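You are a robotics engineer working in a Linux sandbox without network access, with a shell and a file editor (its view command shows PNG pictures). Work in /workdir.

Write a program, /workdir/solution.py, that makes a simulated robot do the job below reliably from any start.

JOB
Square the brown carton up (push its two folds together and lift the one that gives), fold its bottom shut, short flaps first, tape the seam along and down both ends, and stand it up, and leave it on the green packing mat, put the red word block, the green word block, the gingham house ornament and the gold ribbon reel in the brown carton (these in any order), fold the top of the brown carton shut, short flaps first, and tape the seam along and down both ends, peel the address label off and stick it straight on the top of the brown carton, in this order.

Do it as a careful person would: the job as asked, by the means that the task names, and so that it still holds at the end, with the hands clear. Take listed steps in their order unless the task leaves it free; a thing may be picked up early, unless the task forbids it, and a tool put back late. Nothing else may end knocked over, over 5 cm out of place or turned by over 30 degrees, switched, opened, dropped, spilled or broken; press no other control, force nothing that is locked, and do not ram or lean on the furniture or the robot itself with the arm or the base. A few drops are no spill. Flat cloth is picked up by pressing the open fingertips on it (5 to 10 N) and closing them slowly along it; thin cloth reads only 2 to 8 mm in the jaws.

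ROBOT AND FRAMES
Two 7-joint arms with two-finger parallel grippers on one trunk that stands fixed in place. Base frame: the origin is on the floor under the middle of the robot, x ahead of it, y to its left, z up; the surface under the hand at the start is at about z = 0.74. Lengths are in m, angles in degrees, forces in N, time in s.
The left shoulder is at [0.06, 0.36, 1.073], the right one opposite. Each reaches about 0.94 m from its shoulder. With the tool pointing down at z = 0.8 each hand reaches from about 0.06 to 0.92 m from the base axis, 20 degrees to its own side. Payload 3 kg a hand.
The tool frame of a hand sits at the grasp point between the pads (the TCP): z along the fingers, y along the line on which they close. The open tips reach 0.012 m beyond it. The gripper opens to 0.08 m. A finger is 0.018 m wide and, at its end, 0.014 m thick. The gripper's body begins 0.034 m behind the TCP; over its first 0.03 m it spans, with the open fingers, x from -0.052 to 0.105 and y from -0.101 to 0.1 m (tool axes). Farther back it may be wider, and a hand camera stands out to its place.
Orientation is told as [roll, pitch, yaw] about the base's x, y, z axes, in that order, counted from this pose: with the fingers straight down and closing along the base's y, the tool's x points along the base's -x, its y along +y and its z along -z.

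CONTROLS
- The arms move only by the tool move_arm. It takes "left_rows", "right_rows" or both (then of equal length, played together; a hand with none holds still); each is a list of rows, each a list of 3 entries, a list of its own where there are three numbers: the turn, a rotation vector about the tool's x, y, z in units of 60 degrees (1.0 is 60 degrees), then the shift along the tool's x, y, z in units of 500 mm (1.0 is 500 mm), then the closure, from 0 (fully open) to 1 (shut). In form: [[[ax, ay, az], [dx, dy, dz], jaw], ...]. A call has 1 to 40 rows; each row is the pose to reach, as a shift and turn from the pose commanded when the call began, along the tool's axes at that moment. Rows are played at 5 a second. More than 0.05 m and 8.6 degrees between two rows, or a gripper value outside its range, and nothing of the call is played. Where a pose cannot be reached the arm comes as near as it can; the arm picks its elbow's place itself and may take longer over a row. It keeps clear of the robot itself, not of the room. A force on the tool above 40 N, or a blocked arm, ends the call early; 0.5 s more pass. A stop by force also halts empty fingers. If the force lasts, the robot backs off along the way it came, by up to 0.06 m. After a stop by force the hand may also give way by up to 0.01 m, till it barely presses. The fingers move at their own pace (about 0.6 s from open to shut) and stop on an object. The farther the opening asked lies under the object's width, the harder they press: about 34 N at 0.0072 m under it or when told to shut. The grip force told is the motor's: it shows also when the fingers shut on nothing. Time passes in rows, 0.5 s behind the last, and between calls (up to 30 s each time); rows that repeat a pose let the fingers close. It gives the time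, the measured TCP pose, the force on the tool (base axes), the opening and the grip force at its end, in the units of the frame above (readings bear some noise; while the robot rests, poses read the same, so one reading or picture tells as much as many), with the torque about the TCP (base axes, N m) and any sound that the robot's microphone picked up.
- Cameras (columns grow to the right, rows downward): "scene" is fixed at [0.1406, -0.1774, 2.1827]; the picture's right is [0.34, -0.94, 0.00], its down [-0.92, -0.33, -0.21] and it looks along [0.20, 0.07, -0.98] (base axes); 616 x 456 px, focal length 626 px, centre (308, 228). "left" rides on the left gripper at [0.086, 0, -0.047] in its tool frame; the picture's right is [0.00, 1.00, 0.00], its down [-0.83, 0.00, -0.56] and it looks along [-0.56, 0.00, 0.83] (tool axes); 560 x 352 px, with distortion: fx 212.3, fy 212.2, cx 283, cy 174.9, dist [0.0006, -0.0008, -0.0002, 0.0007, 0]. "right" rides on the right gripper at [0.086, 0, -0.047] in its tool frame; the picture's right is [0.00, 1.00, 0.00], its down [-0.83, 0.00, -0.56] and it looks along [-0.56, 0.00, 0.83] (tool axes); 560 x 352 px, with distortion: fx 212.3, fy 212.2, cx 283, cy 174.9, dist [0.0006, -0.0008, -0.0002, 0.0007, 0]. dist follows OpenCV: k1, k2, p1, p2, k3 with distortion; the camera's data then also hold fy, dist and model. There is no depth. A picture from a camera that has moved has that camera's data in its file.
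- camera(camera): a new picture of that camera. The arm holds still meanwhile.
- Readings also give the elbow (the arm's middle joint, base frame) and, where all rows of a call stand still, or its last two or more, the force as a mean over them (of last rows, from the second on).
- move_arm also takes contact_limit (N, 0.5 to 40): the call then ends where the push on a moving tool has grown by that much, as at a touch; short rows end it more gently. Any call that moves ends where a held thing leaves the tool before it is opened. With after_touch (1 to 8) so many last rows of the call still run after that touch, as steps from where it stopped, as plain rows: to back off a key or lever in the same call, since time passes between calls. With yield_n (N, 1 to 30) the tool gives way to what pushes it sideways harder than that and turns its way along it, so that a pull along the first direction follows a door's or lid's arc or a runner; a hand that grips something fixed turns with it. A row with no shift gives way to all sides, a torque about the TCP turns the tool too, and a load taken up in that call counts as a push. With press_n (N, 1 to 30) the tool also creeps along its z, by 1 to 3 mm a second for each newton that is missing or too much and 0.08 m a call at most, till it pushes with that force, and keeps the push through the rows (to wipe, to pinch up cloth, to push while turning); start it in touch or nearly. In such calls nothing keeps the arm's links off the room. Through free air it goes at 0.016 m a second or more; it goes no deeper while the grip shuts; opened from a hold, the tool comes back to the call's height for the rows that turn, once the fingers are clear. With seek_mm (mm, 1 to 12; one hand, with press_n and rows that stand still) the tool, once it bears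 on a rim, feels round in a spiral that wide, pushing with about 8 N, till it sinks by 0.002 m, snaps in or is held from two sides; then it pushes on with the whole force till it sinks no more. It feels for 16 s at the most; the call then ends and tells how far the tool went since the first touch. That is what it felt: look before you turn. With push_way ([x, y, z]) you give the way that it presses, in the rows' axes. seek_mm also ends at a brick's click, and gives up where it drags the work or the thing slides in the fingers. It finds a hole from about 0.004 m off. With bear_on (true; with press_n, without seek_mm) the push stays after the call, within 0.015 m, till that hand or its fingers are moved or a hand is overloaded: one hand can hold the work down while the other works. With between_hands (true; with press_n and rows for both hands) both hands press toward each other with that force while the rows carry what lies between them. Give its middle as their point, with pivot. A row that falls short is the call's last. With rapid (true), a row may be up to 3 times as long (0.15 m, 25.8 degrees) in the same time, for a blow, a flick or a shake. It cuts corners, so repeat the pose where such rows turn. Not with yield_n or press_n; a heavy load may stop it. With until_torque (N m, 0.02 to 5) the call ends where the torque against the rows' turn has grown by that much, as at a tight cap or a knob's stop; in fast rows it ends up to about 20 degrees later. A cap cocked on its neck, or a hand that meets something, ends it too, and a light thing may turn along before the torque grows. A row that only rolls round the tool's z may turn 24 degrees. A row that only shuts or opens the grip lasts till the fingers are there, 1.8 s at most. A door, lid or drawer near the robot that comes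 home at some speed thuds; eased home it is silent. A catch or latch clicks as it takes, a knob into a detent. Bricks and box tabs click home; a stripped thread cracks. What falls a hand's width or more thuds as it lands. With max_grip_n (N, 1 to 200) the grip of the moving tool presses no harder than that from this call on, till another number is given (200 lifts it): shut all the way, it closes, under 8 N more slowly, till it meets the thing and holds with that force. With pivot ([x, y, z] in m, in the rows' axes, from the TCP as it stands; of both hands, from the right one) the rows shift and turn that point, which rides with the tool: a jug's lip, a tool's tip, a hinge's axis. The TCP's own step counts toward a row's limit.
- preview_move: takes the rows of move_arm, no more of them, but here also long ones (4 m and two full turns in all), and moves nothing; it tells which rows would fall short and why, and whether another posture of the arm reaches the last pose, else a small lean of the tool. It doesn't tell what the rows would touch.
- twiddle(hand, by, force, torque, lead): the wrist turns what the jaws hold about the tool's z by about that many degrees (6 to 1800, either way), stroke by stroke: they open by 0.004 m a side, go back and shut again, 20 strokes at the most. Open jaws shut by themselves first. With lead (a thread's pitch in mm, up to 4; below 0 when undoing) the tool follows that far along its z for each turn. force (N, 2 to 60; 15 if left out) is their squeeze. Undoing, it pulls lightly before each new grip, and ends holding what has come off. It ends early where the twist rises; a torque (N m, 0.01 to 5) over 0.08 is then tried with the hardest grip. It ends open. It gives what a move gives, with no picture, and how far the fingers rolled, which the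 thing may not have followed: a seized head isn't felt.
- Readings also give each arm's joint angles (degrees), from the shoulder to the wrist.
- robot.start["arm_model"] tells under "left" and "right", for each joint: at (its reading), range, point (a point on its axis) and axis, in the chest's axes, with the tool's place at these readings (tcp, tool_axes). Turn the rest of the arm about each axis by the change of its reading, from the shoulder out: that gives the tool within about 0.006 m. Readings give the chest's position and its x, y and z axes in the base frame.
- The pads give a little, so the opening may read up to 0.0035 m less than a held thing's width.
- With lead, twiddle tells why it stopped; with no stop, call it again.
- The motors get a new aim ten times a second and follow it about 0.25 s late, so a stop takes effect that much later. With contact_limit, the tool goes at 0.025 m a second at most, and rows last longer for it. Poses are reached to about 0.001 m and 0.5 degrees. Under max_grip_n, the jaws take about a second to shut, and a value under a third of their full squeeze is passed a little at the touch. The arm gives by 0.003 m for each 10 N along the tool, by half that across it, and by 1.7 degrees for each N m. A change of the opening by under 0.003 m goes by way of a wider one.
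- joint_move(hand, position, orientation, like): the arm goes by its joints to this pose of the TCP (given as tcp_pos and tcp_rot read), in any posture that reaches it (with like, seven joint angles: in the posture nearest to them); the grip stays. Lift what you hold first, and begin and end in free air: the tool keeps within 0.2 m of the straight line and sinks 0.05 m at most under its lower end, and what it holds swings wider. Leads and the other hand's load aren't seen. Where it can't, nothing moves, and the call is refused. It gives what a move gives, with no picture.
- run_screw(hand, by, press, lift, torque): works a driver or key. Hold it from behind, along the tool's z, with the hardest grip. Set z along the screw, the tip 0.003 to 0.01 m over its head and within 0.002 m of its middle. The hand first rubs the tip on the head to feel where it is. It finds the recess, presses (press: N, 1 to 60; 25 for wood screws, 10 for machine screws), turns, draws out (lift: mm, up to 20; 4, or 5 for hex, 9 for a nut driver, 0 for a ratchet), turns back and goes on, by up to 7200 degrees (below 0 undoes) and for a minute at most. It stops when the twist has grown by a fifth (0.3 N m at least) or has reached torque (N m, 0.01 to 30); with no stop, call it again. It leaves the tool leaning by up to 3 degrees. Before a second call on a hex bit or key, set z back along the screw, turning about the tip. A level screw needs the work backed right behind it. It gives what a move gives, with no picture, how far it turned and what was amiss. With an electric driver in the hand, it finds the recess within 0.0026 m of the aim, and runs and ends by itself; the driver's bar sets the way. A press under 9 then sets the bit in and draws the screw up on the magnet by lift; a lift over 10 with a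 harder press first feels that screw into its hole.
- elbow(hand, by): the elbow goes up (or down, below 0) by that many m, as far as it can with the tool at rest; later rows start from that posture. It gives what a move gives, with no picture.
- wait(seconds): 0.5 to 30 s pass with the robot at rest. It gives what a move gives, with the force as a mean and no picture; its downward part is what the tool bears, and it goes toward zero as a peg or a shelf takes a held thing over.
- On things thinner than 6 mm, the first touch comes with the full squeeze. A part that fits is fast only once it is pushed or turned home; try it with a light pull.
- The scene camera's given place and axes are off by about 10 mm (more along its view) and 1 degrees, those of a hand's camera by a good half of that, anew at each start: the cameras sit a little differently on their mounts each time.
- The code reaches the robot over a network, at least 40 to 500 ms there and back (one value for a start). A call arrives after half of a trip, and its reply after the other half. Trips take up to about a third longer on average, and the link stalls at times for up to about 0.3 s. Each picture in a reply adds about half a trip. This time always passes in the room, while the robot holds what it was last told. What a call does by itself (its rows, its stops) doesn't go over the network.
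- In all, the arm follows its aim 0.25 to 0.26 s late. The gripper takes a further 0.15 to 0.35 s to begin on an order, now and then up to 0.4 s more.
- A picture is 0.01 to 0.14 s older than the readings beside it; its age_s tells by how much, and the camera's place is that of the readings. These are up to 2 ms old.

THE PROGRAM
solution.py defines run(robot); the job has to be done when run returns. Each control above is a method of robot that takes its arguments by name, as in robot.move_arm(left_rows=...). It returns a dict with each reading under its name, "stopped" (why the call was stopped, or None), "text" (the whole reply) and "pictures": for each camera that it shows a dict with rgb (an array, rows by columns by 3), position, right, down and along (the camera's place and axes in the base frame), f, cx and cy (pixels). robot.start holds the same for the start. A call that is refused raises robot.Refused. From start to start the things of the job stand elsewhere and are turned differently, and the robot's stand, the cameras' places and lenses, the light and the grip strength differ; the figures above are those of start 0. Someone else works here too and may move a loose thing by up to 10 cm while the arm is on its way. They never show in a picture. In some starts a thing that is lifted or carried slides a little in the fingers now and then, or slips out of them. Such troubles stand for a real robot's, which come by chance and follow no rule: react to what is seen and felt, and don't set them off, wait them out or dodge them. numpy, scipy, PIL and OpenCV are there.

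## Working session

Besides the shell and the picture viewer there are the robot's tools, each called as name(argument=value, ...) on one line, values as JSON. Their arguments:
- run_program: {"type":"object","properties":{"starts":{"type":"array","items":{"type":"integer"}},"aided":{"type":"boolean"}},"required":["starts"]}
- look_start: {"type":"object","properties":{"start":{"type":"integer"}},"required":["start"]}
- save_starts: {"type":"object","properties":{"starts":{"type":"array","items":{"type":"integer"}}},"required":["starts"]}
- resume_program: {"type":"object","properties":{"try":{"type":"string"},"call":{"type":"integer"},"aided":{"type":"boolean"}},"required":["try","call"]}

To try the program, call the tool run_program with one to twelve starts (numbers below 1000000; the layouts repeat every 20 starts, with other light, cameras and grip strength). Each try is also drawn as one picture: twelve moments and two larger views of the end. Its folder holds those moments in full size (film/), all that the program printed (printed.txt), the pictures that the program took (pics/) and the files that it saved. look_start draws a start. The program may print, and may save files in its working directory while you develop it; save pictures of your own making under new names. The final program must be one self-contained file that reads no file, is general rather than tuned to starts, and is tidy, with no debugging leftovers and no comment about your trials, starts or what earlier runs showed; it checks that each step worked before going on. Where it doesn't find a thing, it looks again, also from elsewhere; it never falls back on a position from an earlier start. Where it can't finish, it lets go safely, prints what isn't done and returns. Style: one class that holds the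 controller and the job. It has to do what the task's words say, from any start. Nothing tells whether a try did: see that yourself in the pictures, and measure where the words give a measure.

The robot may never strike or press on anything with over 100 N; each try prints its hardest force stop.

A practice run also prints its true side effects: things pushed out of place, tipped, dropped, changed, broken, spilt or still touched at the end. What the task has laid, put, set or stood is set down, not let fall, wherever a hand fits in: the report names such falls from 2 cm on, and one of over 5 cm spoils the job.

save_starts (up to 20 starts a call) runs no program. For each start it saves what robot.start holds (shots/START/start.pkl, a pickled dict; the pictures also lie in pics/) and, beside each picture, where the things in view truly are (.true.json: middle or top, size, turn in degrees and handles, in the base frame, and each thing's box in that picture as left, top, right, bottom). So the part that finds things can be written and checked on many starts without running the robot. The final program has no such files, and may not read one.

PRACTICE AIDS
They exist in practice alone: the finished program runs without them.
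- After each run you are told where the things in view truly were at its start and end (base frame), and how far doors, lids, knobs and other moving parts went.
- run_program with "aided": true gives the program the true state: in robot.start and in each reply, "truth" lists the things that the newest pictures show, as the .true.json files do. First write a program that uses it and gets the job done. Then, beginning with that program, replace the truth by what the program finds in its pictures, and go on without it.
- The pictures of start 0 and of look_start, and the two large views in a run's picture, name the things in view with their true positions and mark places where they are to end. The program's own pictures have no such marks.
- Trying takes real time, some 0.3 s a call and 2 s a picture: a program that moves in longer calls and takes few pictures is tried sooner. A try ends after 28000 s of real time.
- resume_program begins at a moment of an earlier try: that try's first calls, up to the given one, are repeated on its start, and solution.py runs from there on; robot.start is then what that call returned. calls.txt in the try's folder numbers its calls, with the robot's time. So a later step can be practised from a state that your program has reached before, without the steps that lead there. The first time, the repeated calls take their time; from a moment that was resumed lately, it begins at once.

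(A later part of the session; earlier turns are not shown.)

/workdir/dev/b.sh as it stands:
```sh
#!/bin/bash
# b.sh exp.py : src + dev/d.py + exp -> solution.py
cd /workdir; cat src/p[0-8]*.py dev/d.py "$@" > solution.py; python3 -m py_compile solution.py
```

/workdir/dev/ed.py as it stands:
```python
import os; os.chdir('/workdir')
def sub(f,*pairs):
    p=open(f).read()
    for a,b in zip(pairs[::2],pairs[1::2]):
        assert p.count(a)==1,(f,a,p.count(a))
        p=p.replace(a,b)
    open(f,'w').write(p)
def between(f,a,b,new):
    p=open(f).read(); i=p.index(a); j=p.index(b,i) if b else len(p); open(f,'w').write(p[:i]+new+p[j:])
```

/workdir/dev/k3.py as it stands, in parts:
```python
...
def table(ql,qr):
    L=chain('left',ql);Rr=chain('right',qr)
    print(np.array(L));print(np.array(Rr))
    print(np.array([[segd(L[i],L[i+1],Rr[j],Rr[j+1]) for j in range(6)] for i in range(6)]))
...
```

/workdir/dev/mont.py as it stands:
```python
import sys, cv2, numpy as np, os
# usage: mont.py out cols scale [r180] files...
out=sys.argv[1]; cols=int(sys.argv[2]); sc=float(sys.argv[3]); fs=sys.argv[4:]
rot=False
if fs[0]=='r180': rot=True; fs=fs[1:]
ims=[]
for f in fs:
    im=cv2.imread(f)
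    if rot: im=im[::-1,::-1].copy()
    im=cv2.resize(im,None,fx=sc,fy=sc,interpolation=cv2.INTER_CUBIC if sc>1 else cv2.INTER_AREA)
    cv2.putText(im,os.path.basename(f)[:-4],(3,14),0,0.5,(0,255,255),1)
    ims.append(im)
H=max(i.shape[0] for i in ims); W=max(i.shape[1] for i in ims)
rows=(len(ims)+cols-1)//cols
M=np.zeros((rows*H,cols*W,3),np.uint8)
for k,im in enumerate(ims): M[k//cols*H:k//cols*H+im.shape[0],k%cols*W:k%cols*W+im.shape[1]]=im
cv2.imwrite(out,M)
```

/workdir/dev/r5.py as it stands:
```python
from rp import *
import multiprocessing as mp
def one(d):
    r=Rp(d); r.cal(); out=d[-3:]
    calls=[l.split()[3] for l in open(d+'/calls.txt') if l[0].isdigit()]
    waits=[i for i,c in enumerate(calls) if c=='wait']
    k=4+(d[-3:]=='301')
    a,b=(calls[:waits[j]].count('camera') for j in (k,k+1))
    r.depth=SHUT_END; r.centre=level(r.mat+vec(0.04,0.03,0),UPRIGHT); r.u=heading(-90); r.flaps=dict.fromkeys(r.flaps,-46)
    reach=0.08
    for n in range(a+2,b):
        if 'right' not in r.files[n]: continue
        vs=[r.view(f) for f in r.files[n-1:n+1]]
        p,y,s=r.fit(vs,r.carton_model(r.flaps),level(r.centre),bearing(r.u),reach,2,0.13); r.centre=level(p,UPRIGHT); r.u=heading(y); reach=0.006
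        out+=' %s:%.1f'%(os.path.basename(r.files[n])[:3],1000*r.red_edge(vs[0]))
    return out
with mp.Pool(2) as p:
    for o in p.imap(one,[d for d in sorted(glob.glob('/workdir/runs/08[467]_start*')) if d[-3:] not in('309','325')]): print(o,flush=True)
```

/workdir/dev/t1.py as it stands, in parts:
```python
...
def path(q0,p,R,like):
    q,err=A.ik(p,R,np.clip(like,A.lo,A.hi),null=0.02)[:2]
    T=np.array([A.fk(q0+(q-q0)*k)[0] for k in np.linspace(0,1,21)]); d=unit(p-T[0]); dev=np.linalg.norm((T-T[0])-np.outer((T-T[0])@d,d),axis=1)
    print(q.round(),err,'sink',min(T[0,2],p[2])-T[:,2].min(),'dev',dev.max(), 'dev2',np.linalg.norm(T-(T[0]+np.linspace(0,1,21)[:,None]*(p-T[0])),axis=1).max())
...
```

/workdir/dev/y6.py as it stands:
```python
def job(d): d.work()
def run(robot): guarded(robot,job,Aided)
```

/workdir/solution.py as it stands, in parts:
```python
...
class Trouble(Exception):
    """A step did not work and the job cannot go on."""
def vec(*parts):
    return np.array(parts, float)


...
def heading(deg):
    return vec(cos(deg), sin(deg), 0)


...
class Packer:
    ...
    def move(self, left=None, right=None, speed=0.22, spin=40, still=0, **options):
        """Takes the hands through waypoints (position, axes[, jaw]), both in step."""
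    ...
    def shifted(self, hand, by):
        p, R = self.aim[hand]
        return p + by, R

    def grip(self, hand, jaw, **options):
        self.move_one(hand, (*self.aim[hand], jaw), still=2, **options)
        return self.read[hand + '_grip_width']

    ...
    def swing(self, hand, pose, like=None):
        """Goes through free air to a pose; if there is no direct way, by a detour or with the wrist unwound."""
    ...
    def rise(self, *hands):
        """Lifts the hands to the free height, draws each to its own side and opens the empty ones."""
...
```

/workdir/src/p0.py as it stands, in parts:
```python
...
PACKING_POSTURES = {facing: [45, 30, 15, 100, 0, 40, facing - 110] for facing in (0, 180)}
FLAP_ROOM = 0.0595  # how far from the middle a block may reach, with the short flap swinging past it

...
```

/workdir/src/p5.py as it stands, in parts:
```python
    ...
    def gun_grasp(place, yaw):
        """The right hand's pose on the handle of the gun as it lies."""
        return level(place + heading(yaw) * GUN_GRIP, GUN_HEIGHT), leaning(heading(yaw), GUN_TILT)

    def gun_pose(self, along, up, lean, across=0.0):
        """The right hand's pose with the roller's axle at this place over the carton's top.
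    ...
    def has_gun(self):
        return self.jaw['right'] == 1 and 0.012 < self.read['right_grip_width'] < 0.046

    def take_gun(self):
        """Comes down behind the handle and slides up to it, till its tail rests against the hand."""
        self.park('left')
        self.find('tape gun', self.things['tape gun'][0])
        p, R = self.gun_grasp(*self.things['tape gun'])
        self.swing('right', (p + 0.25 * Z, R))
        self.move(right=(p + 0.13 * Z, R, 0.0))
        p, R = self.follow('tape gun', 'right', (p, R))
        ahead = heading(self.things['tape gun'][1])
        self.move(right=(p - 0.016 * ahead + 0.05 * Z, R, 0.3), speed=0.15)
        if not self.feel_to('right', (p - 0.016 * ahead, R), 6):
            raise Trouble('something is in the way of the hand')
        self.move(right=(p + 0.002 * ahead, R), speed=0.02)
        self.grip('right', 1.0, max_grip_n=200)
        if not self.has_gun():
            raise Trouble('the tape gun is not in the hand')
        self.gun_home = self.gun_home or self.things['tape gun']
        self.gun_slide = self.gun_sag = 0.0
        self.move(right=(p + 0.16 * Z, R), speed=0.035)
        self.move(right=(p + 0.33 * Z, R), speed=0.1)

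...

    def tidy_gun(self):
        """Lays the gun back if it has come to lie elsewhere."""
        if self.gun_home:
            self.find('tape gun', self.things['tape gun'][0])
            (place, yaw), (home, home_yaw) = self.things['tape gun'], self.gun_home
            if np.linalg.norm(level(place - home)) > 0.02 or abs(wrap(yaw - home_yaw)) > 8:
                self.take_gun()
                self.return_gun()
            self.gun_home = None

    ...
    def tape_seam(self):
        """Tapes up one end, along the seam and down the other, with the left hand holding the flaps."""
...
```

```bash
cd /workdir; sed -i 's/FLAP_ROOM = 0.0595 /FLAP_ROOM = 0.058 /' src/p0.py; cat src/p[0-9].py > solution.py; cp solution.py final_v4.py; rm -rf src_bak14; cp -r src src_bak14; python3 -c "import ast;ast.parse(open('solution.py').read())"; grep -n -B3 -A2 "^FLAP_ROOM" solution.py; grep -n -A4 "may lie in the way" solution.py
```

```text
69-    'gold ribbon reel': (0, 0.0, 0.003, 0.062, 0, 0, 0.007, 8),
70-}
71-PACKING_POSTURES = {facing: [45, 30, 15, 100, 0, 40, facing - 110] for facing in (0, 180)}
72:FLAP_ROOM = 0.058  # how far from the middle a block may reach, with the short flap swinging past it
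73-
74-# Each thing as rounded boxes in its own frame:
1421:        print('The red word block may lie in the way of a flap.')
1422-
1423-    # ------------------------------------------------------------- labelling
1424-
1425-    @staticmethod
```

run_program(starts=[320,326,345,359])

```text
start 320: the program ran to its end; ended at 1363 s after 689 calls; force stops 0; side effects: none; picture: runs/088_start320/film.png
truly, at the start (base frame, m): brown carton middle [0.46, -0.153, 0.742], turned -80.0 degrees; green packing mat top [0.466, -0.185, 0.74], turned -90.0 degrees; red word block middle [0.48, 0.197, 0.758], turned 6.0 degrees; brown carton inside top [0.416, -0.161, 0.818], turned -80.0 degrees; green word block middle [0.363, 0.28, 0.758], turned -130.0 degrees; gingham house ornament middle [0.381, 0.039, 0.751], turned -166.0 degrees; gold ribbon reel middle [0.38, 0.152, 0.754], turned 53.0 degrees; address label middle [0.611, 0.14, 0.815], turned -110.0 degrees; brown carton back top flap middle [0.574, -0.286, 0.751], turned to 0.0 degrees (shut 90.0, open 0.0); brown carton back wall middle [0.486, -0.301, 0.751], turned to 178.0 degrees (shut 90.0, open 0.0); brown carton front top flap middle [0.548, -0.138, 0.742], turned to 0.0 degrees (shut 90.0, open 0.0); brown carton left top flap middle [0.538, -0.104, 0.748], turned to 0.0 degrees (shut 90.0, open 0.0); carton leaflet middle [0.868, -0.276, 0.873], turned -83.0 degrees; brown carton back bottom flap middle [0.399, -0.316, 0.751], turned to 0.0 degrees (shut 90.0, open 0.0); brown carton left wall middle [0.454, -0.119, 0.748], turned to 2.0 degrees (shut 90.0, open 0.0); red tape gun middle [0.491, -0.519, 0.769], turned 24.0 degrees
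truly, at the end (base frame, m): brown carton middle [0.577, -0.158, 0.792], turned -90.0 degrees; address label middle [0.466, -0.162, 0.845], turned 180.0 degrees; red tape gun middle [0.492, -0.515, 0.769], turned 25.0 degrees; label feeder middle [0.647, 0.127, 0.777], turned -110.0 degrees; brown carton right top flap middle [0.5, -0.232, 0.839], turned to 90.8 degrees (shut 90.0, open 0.0); brown carton right wall middle [0.5, -0.27, 0.792], turned to 89.2 degrees (shut 90.0, open 0.0); brown carton left wall middle [0.501, -0.047, 0.792], turned to 89.2 degrees (shut 90.0, open 0.0); brown carton left top flap middle [0.502, -0.085, 0.835], turned to 95.6 degrees (shut 90.0, open 0.0); red t-shirt middle [0.427, -0.862, 0.762], its own corners (two of the hem, then the upper outer ends) [[0.483, -0.817, 0.756], [0.48, -0.849, 0.741], [0.423, -0.834, 0.741], [0.48, -0.966, 0.741]], the middle of its top edge [0.392, -0.878, 0.744], 23% lying open
truly, parts that move: brown carton back top flap turns from 90 (shut) to 0 (open) degrees: 0 at the start, -83.7 to 90.5 on the way, 90.3 at the end; brown carton back wall turns from 90 (shut) to 0 (open) degrees: 178 at the start, 45 to 178 on the way, 90.8 at the end; brown carton front top flap turns from 90 (shut) to 0 (open) degrees: 0 at the start, -83.9 to 90.6 on the way, 90.4 at the end; brown carton left top flap turns from 90 (shut) to 0 (open) degrees: 0 at the start, -87 to 162 on the way, 95.6 at the end; brown carton back bottom flap turns from 90 (shut) to 0 (open) degrees: 0 at the start, -85.8 to 90.4 on the way, 90 at the end; brown carton left wall turns from 90 (shut) to 0 (open) degrees: 2 at the start, 2 to 135 on the way, 89.2 at the end; brown carton right bottom flap turns from 90 (shut) to 0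 (open) degrees: -0 at the start, -0 to 154.6 on the way, 89.8 at the end; brown carton left bottom flap turns from 90 (shut) to 0 (open) degrees: 0 at the start, 0 to 155.2 on the way, 89.7 at the end
The job is done.

start 326: the program ran to its end; ended at 1460 s after 723 calls; force stops 0; side effects: none; picture: runs/088_start326/film.png
truly, at the start (base frame, m): green packing mat top [0.466, -0.185, 0.74], turned -90.0 degrees; red word block middle [0.386, 0.069, 0.758], turned -143.0 degrees; brown carton inside top [0.461, -0.14, 0.818], turned -58.0 degrees; green word block middle [0.341, 0.173, 0.758], turned 46.0 degrees; gingham house ornament middle [0.503, 0.115, 0.751], turned -47.0 degrees; gold ribbon reel middle [0.514, 0.214, 0.754], turned -178.0 degrees; address label middle [0.633, 0.108, 0.815], turned -59.0 degrees; brown carton back bottom flap middle [0.504, -0.291, 0.751], turned to 0.0 degrees (shut 90.0, open 0.0); brown carton back wall middle [0.579, -0.243, 0.751], turned to 178.0 degrees (shut 90.0, open 0.0); brown carton front bottom flap middle [0.424, -0.164, 0.742], turned to 0.0 degrees (shut 90.0, open 0.0); brown carton left bottom flap middle [0.408, -0.132, 0.748], turned to 0.0 degrees (shut 90.0, open 0.0); red tape gun middle [0.512, -0.481, 0.769], turned -10.0 degrees; label feeder middle [0.665, 0.128, 0.777], turned -59.0 degrees; brown carton back top flap middle [0.654, -0.196, 0.751], turned to 0.0 degrees (shut 90.0, open 0.0); brown carton left wall middle [0.48, -0.087, 0.748], turned to 2.0 degrees (shut 90.0, open 0.0); brown carton front top flap middle [0.574, -0.069, 0.742], turned to 0.0 degrees (shut 90.0, open 0.0)
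truly, at the end (base frame, m): brown carton middle [0.578, -0.158, 0.792], turned -90.0 degrees; address label middle [0.468, -0.161, 0.845], turned 179.0 degrees; red tape gun middle [0.513, -0.478, 0.769], turned -9.0 degrees; label feeder middle [0.665, 0.128, 0.777], turned -58.0 degrees; brown carton right top flap middle [0.5, -0.232, 0.839], turned to 91.0 degrees (shut 90.0, open 0.0); brown carton right wall middle [0.5, -0.27, 0.792], turned to 89.1 degrees (shut 90.0, open 0.0); brown carton left top flap middle [0.502, -0.085, 0.838], turned to 91.8 degrees (shut 90.0, open 0.0); brown carton left wall middle [0.501, -0.047, 0.792], turned to 89.1 degrees (shut 90.0, open 0.0)
truly, parts that move: brown carton back bottom flap turns from 90 (shut) to 0 (open) degrees: 0 at the start, -86 to 90.4 on the way, 90 at the end; brown carton back wall turns from 90 (shut) to 0 (open) degrees: 178 at the start, 45 to 178 on the way, 90.9 at the end; brown carton front bottom flap turns from 90 (shut) to 0 (open) degrees: 0 at the start, -84.7 to 90.4 on the way, 90 at the end; brown carton left bottom flap turns from 90 (shut) to 0 (open) degrees: 0 at the start, 0 to 154.2 on the way, 89.7 at the end; brown carton back top flap turns from 90 (shut) to 0 (open) degrees: 0 at the start, -84.5 to 90.4 on the way, 90.2 at the end; brown carton left wall turns from 90 (shut) to 0 (open) degrees: 2 at the start, 2 to 135 on the way, 89.1 at the end; brown carton front top flap turns from 90 (shut) to 0 (open) degrees: 0 at the start, -84 to 90.4 on the way, 90.3 at the end; brown carton left top flap turns from 90 (shut) to 0 (open) degrees: 0 at the start, -85.7 to 155.5 on the way, 91.8 at the end
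Trying again, because the gingham house ornament is not in the hand.
The job is done.

start 345: the program ran to its end; ended at 1339 s after 665 calls; force stops 0; side effects: none; picture: runs/088_start345/film.png
truly, at the start (base frame, m): brown carton middle [0.409, -0.03, 0.742], turned -56.0 degrees; green packing mat top [0.466, -0.135, 0.74], turned -90.0 degrees; red word block middle [0.505, 0.267, 0.758], turned 0.0 degrees; brown carton inside top [0.372, -0.055, 0.818], turned -56.0 degrees; green word block middle [0.331, 0.302, 0.758], turned 72.0 degrees; gingham house ornament middle [0.526, 0.181, 0.751], turned 36.0 degrees; gold ribbon reel middle [0.347, 0.184, 0.754], turned -24.0 degrees; address label middle [0.68, 0.125, 0.815], turned -60.0 degrees; carton leaflet middle [0.826, -0.181, 0.873], turned -93.0 degrees; brown carton back top flap middle [0.566, -0.105, 0.751], turned to 0.0 degrees (shut 90.0, open 0.0); brown carton back wall middle [0.492, -0.155, 0.751], turned to 178.0 degrees (shut 90.0, open 0.0); label feeder middle [0.713, 0.144, 0.777], turned -60.0 degrees; brown carton back bottom flap middle [0.419, -0.204, 0.751], turned to 0.0 degrees (shut 90.0, open 0.0); brown carton front top flap middle [0.483, 0.019, 0.742], turned to 0.0 degrees (shut 90.0, open 0.0); brown carton left top flap middle [0.46, 0.046, 0.748], turned to 0.0 degrees (shut 90.0, open 0.0); brown carton left wall middle [0.389, -0.001, 0.748], turned to 2.0 degrees (shut 90.0, open 0.0)
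truly, at the end (base frame, m): brown carton middle [0.577, -0.157, 0.792], turned -91.0 degrees; address label middle [0.466, -0.161, 0.845], turned 179.0 degrees; red tape gun middle [0.491, -0.472, 0.769], turned 21.0 degrees; brown carton right top flap middle [0.498, -0.232, 0.838], turned to 91.9 degrees (shut 90.0, open 0.0); brown carton right wall middle [0.499, -0.27, 0.792], turned to 88.5 degrees (shut 90.0, open 0.0); brown carton back top flap middle [0.462, -0.16, 0.843], turned to 90.2 degrees (shut 90.0, open 0.0); brown carton front top flap middle [0.539, -0.157, 0.843], turned to 90.3 degrees (shut 90.0, open 0.0); label feeder middle [0.713, 0.144, 0.777], turned -60.0 degrees; brown carton left wall middle [0.502, -0.046, 0.792], turned to 88.5 degrees (shut 90.0, open 0.0); brown carton back wall middle [0.423, -0.159, 0.792], turned to 91.5 degrees (shut 90.0, open 0.0); brown carton left top flap middle [0.502, -0.085, 0.839], turned to 91.0 degrees (shut 90.0, open 0.0)
truly, parts that move: brown carton back top flap turns from 90 (shut) to 0 (open) degrees: 0 at the start, -84.3 to 90.4 on the way, 90.2 at the end; brown carton back wall turns from 90 (shut) to 0 (open) degrees: 178 at the start, 45 to 178 on the way, 91.5 at the end; brown carton back bottom flap turns from 90 (shut) to 0 (open) degrees: 0 at the start, -86 to 90.4 on the way, 90 at the end; brown carton front top flap turns from 90 (shut) to 0 (open) degrees: 0 at the start, -85.7 to 90.4 on the way, 90.3 at the end; brown carton left top flap turns from 90 (shut) to 0 (open) degrees: 0 at the start, -85.3 to 153.8 on the way, 91 at the end; brown carton left wall turns from 90 (shut) to 0 (open) degrees: 2 at the start, 2 to 135 on the way, 88.5 at the end; brown carton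 left bottom flap turns from 90 (shut) to 0 (open) degrees: 0 at the start, 0 to 153.4 on the way, 89.7 at the end; brown carton right bottom flap turns from 90 (shut) to 0 (open) degrees: -0 at the start, -0 to 154 on the way, 89.8 at the end
The job is done.

start 359: the program ran to its end; ended at 601 s after 316 calls; force stops 0; side effects: none; picture: runs/088_start359/film.png
truly, at the start (base frame, m): brown carton middle [0.515, -0.099, 0.742], turned -90.0 degrees; green packing mat top [0.566, -0.185, 0.74], turned -90.0 degrees; red word block middle [0.718, 0.228, 0.758], turned -135.0 degrees; brown carton inside top [0.47, -0.099, 0.818], turned -90.0 degrees; green word block middle [0.472, 0.102, 0.758], turned -170.0 degrees; gingham house ornament middle [0.482, 0.201, 0.751], turned -34.0 degrees; gold ribbon reel middle [0.574, 0.1, 0.754], turned 13.0 degrees; address label middle [0.696, 0.065, 0.815], turned -85.0 degrees; brown carton back top flap middle [0.605, -0.248, 0.751], turned to 0.0 degrees (shut 90.0, open 0.0); brown carton back wall middle [0.516, -0.249, 0.751], turned to 178.0 degrees (shut 90.0, open 0.0); brown carton back bottom flap middle [0.427, -0.249, 0.751], turned to 0.0 degrees (shut 90.0, open 0.0); brown carton front top flap middle [0.604, -0.098, 0.742], turned to 0.0 degrees (shut 90.0, open 0.0); red tape gun middle [0.574, -0.469, 0.769], turned -8.0 degrees; brown carton left top flap middle [0.6, -0.063, 0.748], turned to 0.0 degrees (shut 90.0, open 0.0); brown carton left wall middle [0.515, -0.064, 0.748], turned to 2.0 degrees (shut 90.0, open 0.0); brown carton front bottom flap middle [0.426, -0.099, 0.742], turned to 0.0 degrees (shut 90.0, open 0.0)
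truly, at the end (base frame, m): brown carton middle [0.497, -0.069, 0.866], turned -145.0 degrees; red word block middle [0.718, 0.228, 0.758], turned -135.0 degrees; brown carton inside top [0.541, -0.132, 0.911], turned -145.0 degrees; green word block middle [0.472, 0.102, 0.758], turned -170.0 degrees; gingham house ornament middle [0.482, 0.201, 0.751], turned -34.0 degrees; gold ribbon reel middle [0.574, 0.1, 0.754], turned 13.0 degrees; address label middle [0.696, 0.065, 0.815], turned -85.0 degrees; brown carton back bottom flap middle [0.568, -0.172, 0.943], turned to 48.3 degrees (shut 90.0, open 0.0); brown carton right bottom flap middle [0.48, -0.175, 0.912], turned to 91.6 degrees (shut 90.0, open 0.0); brown carton front bottom flap middle [0.513, -0.092, 0.942], turned to 49.0 degrees (shut 90.0, open 0.0); brown carton back wall middle [0.584, -0.195, 0.866], turned to 90.7 degrees (shut 90.0, open 0.0); brown carton left bottom flap middle [0.6, -0.089, 0.912], turned to 92.0 degrees (shut 90.0, open 0.0); brown carton right wall middle [0.449, -0.197, 0.866], turned to 89.3 degrees (shut 90.0, open 0.0); brown carton left wall middle [0.632, -0.068, 0.866], turned to 89.3 degrees (shut 90.0, open 0.0); brown carton back top flap middle [0.584, -0.195, 0.778], turned to 0.5 degrees (shut 90.0, open 0.0); brown carton right top flap middle [0.449, -0.197, 0.782], turned to -0.0 degrees (shut 90.0, open 0.0)
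truly, parts that move: brown carton back top flap turns from 90 (shut) to 0 (open) degrees: 0 at the start, 0 to 1.4 on the way, 0.5 at the end; brown carton back wall turns from 90 (shut) to 0 (open) degrees: 178 at the start, 45 to 178 on the way, 90.7 at the end; brown carton back bottom flap turns from 90 (shut) to 0 (open) degrees: 0 at the start, -86 to 85.3 on the way, 48.3 at the end; brown carton front top flap turns from 90 (shut) to 0 (open) degrees: 0 at the start, 0 to 1.5 on the way, 1.5 at the end; brown carton left top flap turns from 90 (shut) to 0 (open) degrees: 0 at the start, 0 to 0 on the way, 0 at the end; brown carton left wall turns from 90 (shut) to 0 (open) degrees: 2 at the start, 2 to 135 on the way, 89.3 at the end; brown carton front bottom flap turns from 90 (shut) to 0 (open) degrees: 0 at the start, -83.4 to 86 on the way, 49 at the end; brown carton left bottom flap turns from 90 (shut) to 0 (open) degrees: 0 at the start, 0 to 155.4 on the way, 92 at the end
Trying again, because a move was stopped: stopped in row 2 (right hand): the held thing left the tool; the commanded pose is now the measured one.
Trying again, because the tape gun is not seen.
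Trying again, because the tape gun is not seen.
Trying again, because the tape gun is not seen.
Trying again, because the tape gun is not seen.
Stopped, because the tape gun is not seen. Not done: tape its bottom, put the tape gun back, stand it up, open its top, put the red word block in, put the green word block in, close the blocks up, put the gingham house ornament in, put the gold ribbon reel in, fold the short flaps of its top, fold its top shut, tape its top, leave it on the mat, stick the label on, press the label down, put the tape gun back.
```

```bash
cd /workdir; ls runs/088_start359/pics/*.png | xargs -n1 basename | tr '\n' ' ' | cut -c300-1200; echo; sed -n 178,205p runs/088_start359/calls.txt | tr '\n' ';'; F=$(ls runs/088_start359/pics/*.png | tail -56 | head -16); python3 dev/mont.py /tmp/m2.png 4 0.85 $F; for s in 320 326 345; do ls runs/088_start$s/pics/*.png | tail -2; done > /tmp/ends.txt; python3 dev/mont.py /tmp/m1.png 2 1.2 $(cat /tmp/ends.txt)
```

```text
52_right.png 168_left.png 171_right.png 182_left.png 184_right.png 196_left.png 198_right.png 214_left.png 216_right.png 227_left.png 229_right.png 232_right.png 234_right.png 236_right.png 239_right.png 241_right.png 243_right.png 245_right.png 250_left.png 252_right.png 254_left.png 257_right.png 260_right.png 262_right.png 264_right.png 266_right.png 269_right.png 271_right.png 273_right.png 278_left.png 280_right.png 282_left.png 284_right.png 288_right.png 290_right.png 292_right.png 294_right.png 296_right.png 298_right.png 300_right.png 306_left.png 308_right.png 310_left.png 312_right.png 315_right.png 317_right.png 319_right.png 321_right.png 324_right.png 326_right.png 328_right.png 333_left.png 335_right.png 337_left.png 339_right.png 343_right.png 345_right.png 347_right.png 349_right.png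 351_right.png 353_right.png 355_right.png 

178 362.2 s move_arm;179 365.9 s joint_move;180 365.9 s camera;181 367.6 s joint_move;182 367.7 s camera;183 372.8 s joint_move;184 374.4 s joint_move;185 375.8 s move_arm;186 378.4 s move_arm;187 383.2 s move_arm;188 388.8 s wait;189 390.7 s move_arm;190 391.9 s move_arm;191 393.4 s joint_move;192 393.5 s camera;193 396.8 s joint_move;194 396.8 s camera;195 400.9 s joint_move;196 402.7 s joint_move;197 402.8 s camera;198 405.6 s joint_move;199 405.7 s camera;200 408.5 s joint_move;201 408.6 s camera;202 411.4 s joint_move;203 411.4 s camera;204 414.4 s joint_move;205 414.4 s camera;
```

View /tmp/m2.png

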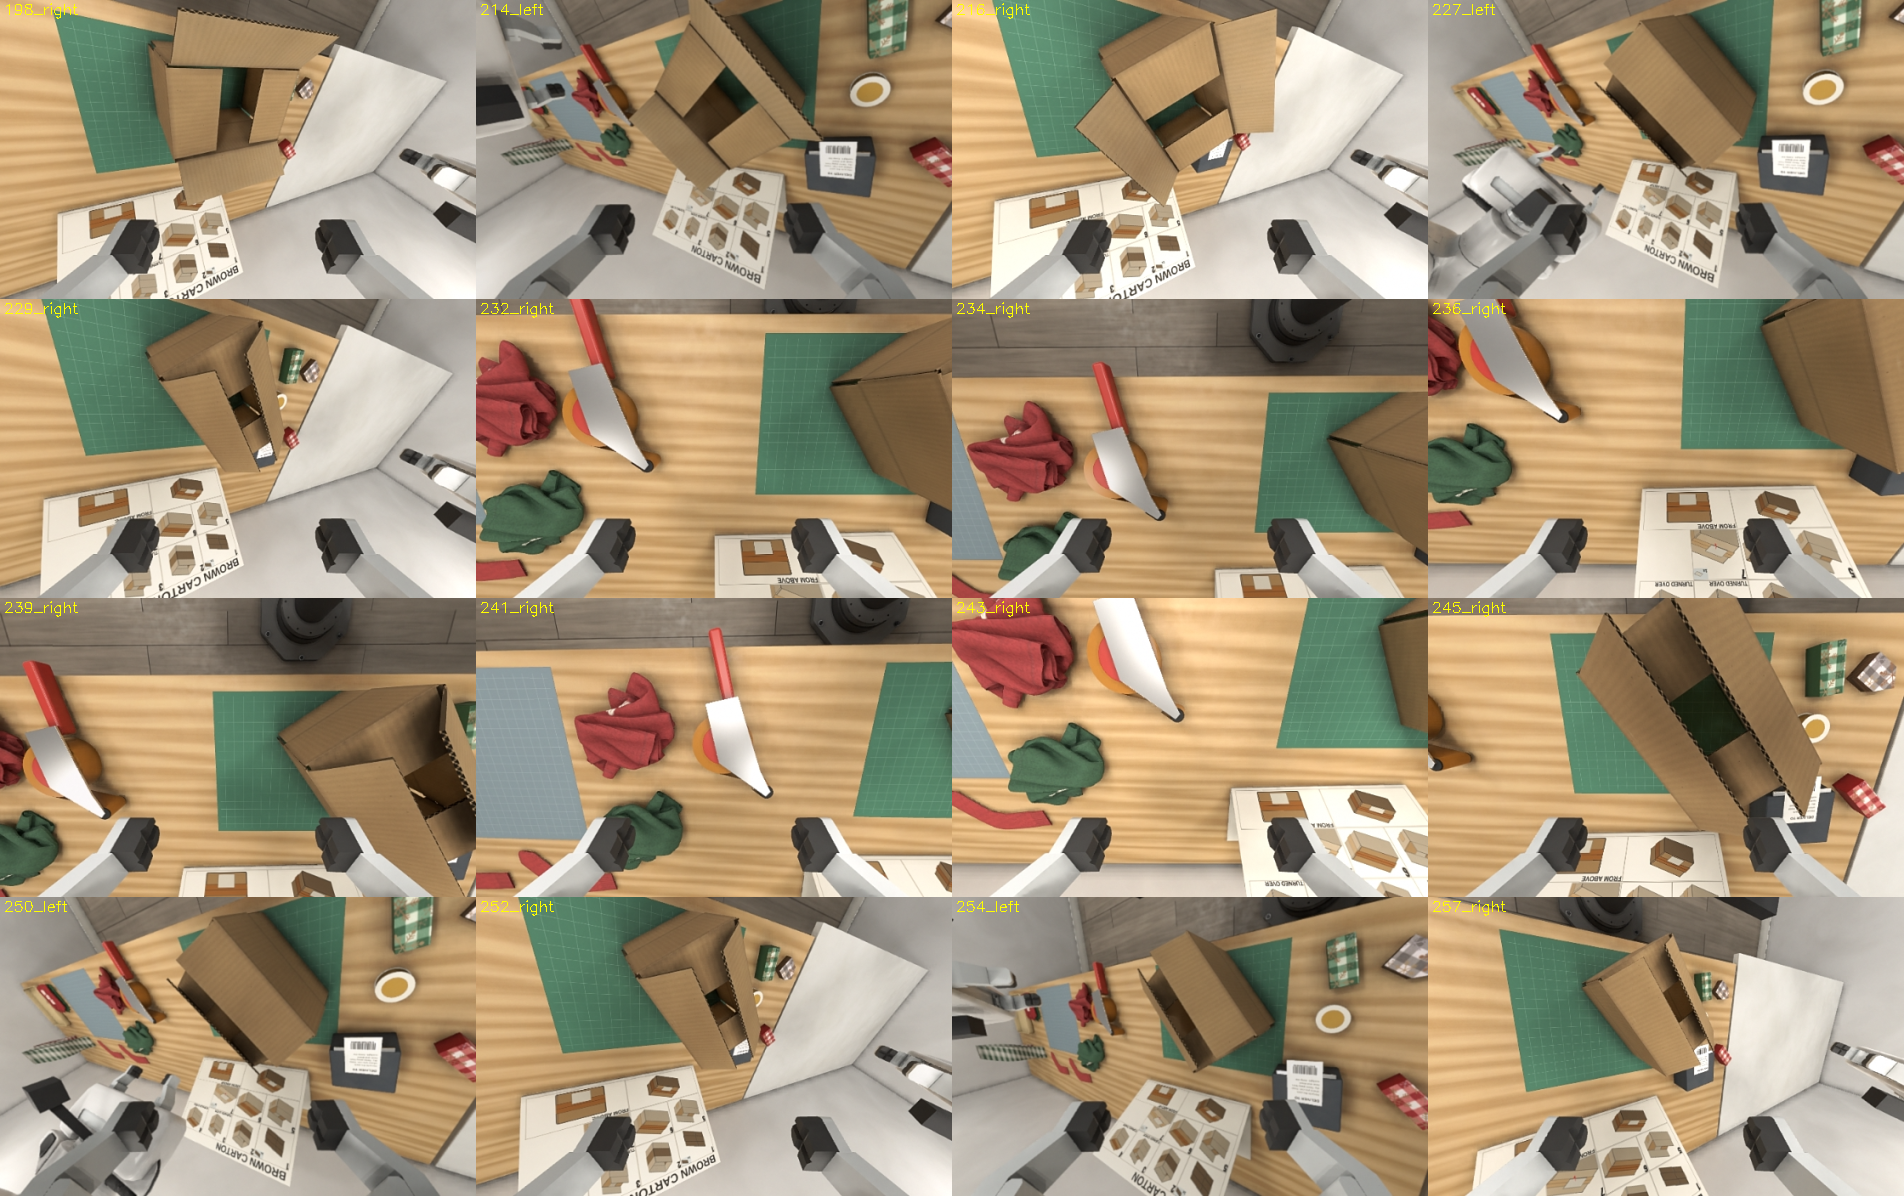

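View /tmp/m1.png

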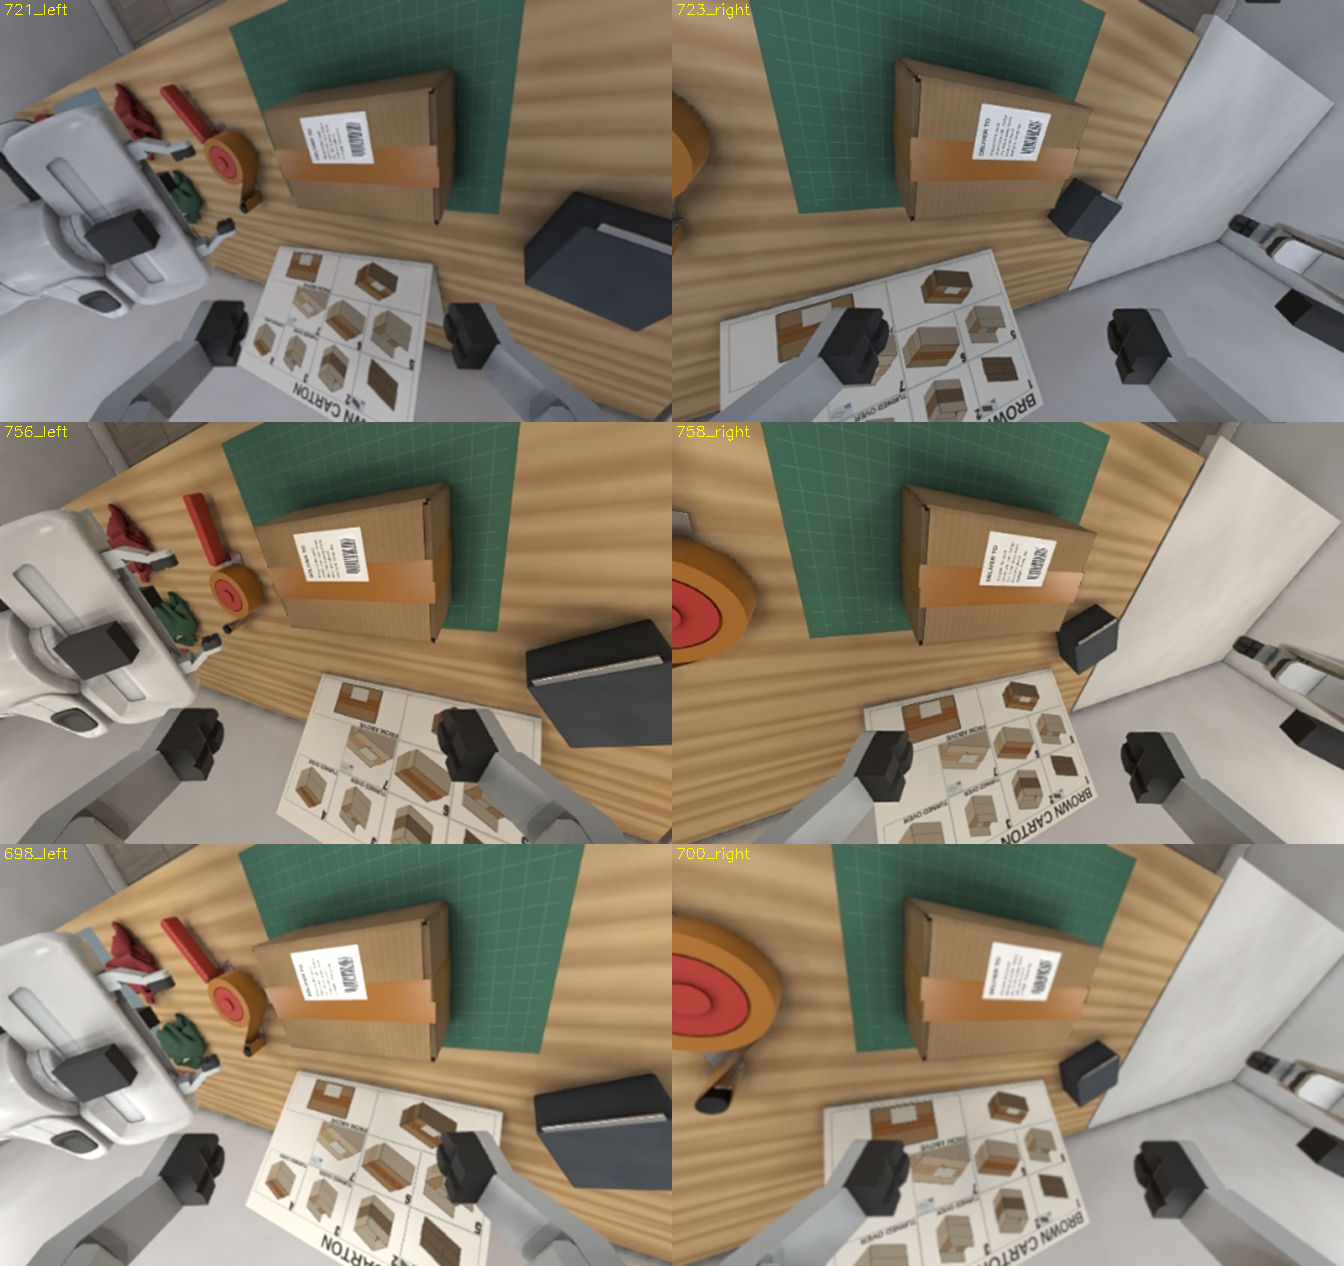

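```bash
cd /workdir; sed -n 17,48p runs/088_start359/calls.txt | tr '\n' ';'; echo; sed -n 17,48p runs/086_start339/calls.txt | tr '\n' ';'; echo; sed -n 17,48p runs/086_start307/calls.txt | tr '\n' ';'; echo; cat runs/084_start309/printed.txt | cut -c1-150; ls runs | tail -22 | tr '\n' ' '; head -c 2500 runs/085*/printed.txt; cd dev; sed -i "s/08\[467\]_start/088_start/; s/('309','325')/('359',)/" r5.py; OMP_NUM_THREADS=1 timeout 60 python3 r5.py
```

```text
17 46.4 s camera;18 48.6 s joint_move;19 48.6 s camera;20 55.1 s joint_move;21 56.6 s joint_move;22 56.6 s camera;23 59.8 s joint_move;24 61.0 s move_arm;25 61.1 s camera;26 62.8 s move_arm;27 65.4 s move_arm;28 67.0 s move_arm;29 68.5 s move_arm;30 73.7 s move_arm;31 76.1 s move_arm;32 77.1 s move_arm;33 78.3 s joint_move;34 80.7 s move_arm;35 81.6 s move_arm;36 82.9 s move_arm;37 84.5 s move_arm;38 85.8 s move_arm;39 87.5 s move_arm;40 89.4 s joint_move;41 89.5 s camera;42 91.6 s joint_move;43 91.7 s camera;44 98.3 s joint_move;45 99.9 s joint_move;46 102.0 s move_arm;47 103.3 s move_arm;48 104.6 s move_arm;
17 53.2 s camera;18 55.9 s joint_move;19 56.2 s camera;20 63.7 s joint_move;21 65.6 s joint_move;22 67.8 s move_arm;23 69.4 s move_arm;24 71.0 s move_arm;25 74.5 s move_arm;26 76.8 s move_arm;27 78.7 s joint_move;28 79.0 s camera;29 81.6 s joint_move;30 82.0 s camera;31 89.9 s joint_move;32 93.6 s joint_move;33 95.9 s move_arm;34 98.0 s move_arm;35 99.9 s move_arm;36 101.6 s move_arm;37 103.3 s move_arm;38 105.0 s move_arm;39 106.7 s move_arm;40 108.4 s move_arm;41 110.0 s move_arm;42 111.7 s move_arm;43 113.4 s move_arm;44 115.1 s move_arm;45 116.8 s move_arm;46 118.5 s move_arm;47 120.4 s move_arm;48 122.3 s move_arm;
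17 49.7 s camera;18 51.6 s joint_move;19 51.8 s camera;20 59.6 s joint_move;21 61.5 s joint_move;22 61.6 s camera;23 64.6 s joint_move;24 65.9 s move_arm;25 66.1 s camera;26 68.2 s move_arm;27 70.9 s move_arm;28 72.6 s move_arm;29 74.5 s move_arm;30 79.8 s move_arm;31 82.3 s move_arm;32 83.2 s move_arm;33 84.4 s joint_move;34 87.7 s move_arm;35 92.2 s move_arm;36 94.5 s move_arm;37 96.9 s move_arm;38 98.6 s move_arm;39 100.9 s move_arm;40 103.6 s joint_move;41 103.8 s camera;42 105.8 s joint_move;43 105.9 s camera;44 112.7 s joint_move;45 114.9 s joint_move;46 117.1 s move_arm;47 118.6 s move_arm;48 119.9 s move_arm;
Trying again, because a move was stopped: stopped in row 12 (right hand): the held thing left the tool; the commanded pose is now the measured one.
Trying again, because a move was stopped: stopped in row 1 (right hand): the held thing left the tool; the commanded pose is now the measured one.
Trying again, because a move was stopped: stopped in row 9 (right hand): the held thing left the tool; the commanded pose is now the measured one.
Trying again, because a move was stopped: stopped in row 1 (right hand): the held thing left the tool; the commanded pose is now the measured one.
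Stopped, because the tape gun is not seen. Not done: tape its bottom, stand it up, open its top, put the red word block in, put the green word block i
083_start224 083_start232 083_start237 084_start305 084_start309 084_start315 084_start319 085_start208 085_start309 085_start319 086_start307 086_start314 086_start325 086_start339 087_start300 087_start301 087_start306 087_start318 088_start320 088_start326 088_start345 088_start359 ==> runs/085_start208/printed.txt <==

==> runs/085_start309/printed.txt <==

==> runs/085_start319/printed.txt <==
320 436:53.5 459:53.5 463:53.2 485:53.0 507:59.7
326 451:48.5 473:49.5 478:49.5 495:48.5 499:49.5 521:48.5 543:58.9
345 423:52.0 446:53.0 450:53.5 472:53.7 493:60.4
```

```bash
cd /workdir; python3 - <<'EOF'
import sys
sys.path.insert(0,'dev')
from ed import *
s=open('src/p5.py').read()
i=s.index("        self.move(right=(p + 0.16 * Z, R), speed=0.035)\n"); j=s.index("    def tidy_gun(self):")
s=s[:i]+'''
    def lift_gun(self):
        self.take_gun()
        p, R = self.gun_grasp(*self.things['tape gun'])
        self.move(right=(p + 0.16 * Z, R), speed=0.035)
        self.move(right=(p + 0.33 * Z, R), speed=0.1)

    def lay_gun(self, place, yaw):
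        p, R = self.gun_grasp(place - self.gun_slide * heading(yaw), yaw)
        self.move(right=(p + 0.03 * Z, R), speed=0.035)
        if not self.has_gun():
            raise Trouble('the tape gun has slipped out of the hand')
        self.move(right=(p, R), speed=0.02)
        self.grip('right', 0.3)
        self.things['tape gun'] = place, yaw
        self.move(right=(p + 0.07 * Z, R), speed=0.1)
        self.rise('right')

    def set_gun_aside(self):
        """Lays the gun farther from the mat for the time being, carrying it just clear of the table."""
        self.take_gun()
        place, yaw = self.gun_home
        self.move(right=self.shifted('right', 0.03 * Z), speed=0.035)
        self.lay_gun(vec(place[0], min(place[1] - 0.03, self.mat[1] - 0.37), 0), yaw)

    def return_gun(self):
        """Lays the gun down where it was first taken from."""
        place, yaw = self.gun_home
        p, R = self.gun_grasp(place - self.gun_slide * heading(yaw), yaw)
        if self.gun_sag:  # Hanging nose down, a handle that was prised aside comes back into line.
            self.move(right=self.gun_pose(-0.05, 0.06, 5), speed=0.12, spin=20, still=3)
        self.move(right=(p + 0.33 * Z, R), spin=20)
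        self.swing('right', self.aim['right'])
        self.move(right=(p + 0.16 * Z, R), speed=0.1)
        self.lay_gun(place, yaw)
        self.gun_home = None

'''+s[j:]
s=s.replace("""                self.take_gun()
                self.return_gun()""","""                self.lift_gun()
                self.return_gun()""").replace("""        self.take_gun()
        self.tape_seam()""","""        self.lift_gun()
        self.tape_seam()""")
open('src/p5.py','w').write(s)
sub('src/p3.py',"""                self.take_gun()
                self.return_gun(aside=True)
""","""                self.set_gun_aside()
""")
EOF
dev/b.sh dev/y6.py; cd dev; OMP_NUM_THREADS=1 timeout 40 python3 m4.py 7 9 2>&1 | grep -i "^squ\|^tape\|^press\|error\|stopped" | cut -c1-220; cd ..; cat src/p[0-9].py > solution.py; cp solution.py final_v5.py; awk 'length>120' solution.py; python3 -c "import ast;ast.parse(open('solution.py').read())"; grep -n "take_gun\|lift_gun\|aside=\|set_gun_aside" solution.py
```

```text
square_0 joint 7:3 9:11 r[-52, 39, 54, 152, 60, -30, -76][0.462,-0.402,0.769][('take_gun', 1110), ('feel_to', 371)] | clr 7:-12r:gun 9:-12r:gun | arm 7:221 | hand 7:26
tape0    joint 9:9 7:9 r[3, -9, 0, 165, 1, 7, -2][0.466,-0.345,0.908][('return_gun', 1152), ('lay_gun', 1127)] | clr 7:32r:table 9:32r:table | arm 7:161 | hand 7:85
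tape1    joint 7:3 9:9 r[-52, 39, 54, 152, 60, -30, -76][0.462,-0.402,0.769][('take_gun', 1110), ('feel_to', 371)] | clr 7:32r:table 9:32r:table | arm 7:164 | hand 7:85
press_l1 joint 7:29 9:30 r[-1, -22, 5, 145, 35, 61, -28][0.462,-0.254,1.058][('look_at', 723), ('joint_move', 396)] | clr 9:91l:gun 7:113l:gun | arm 7:282 | hand 7:108
857:                self.set_gun_aside()
1100:    def take_gun(self):
1119:    def lift_gun(self):
1120:        self.take_gun()
1136:    def set_gun_aside(self):
1138:        self.take_gun()
1161:                self.lift_gun()
1254:        self.lift_gun()
```

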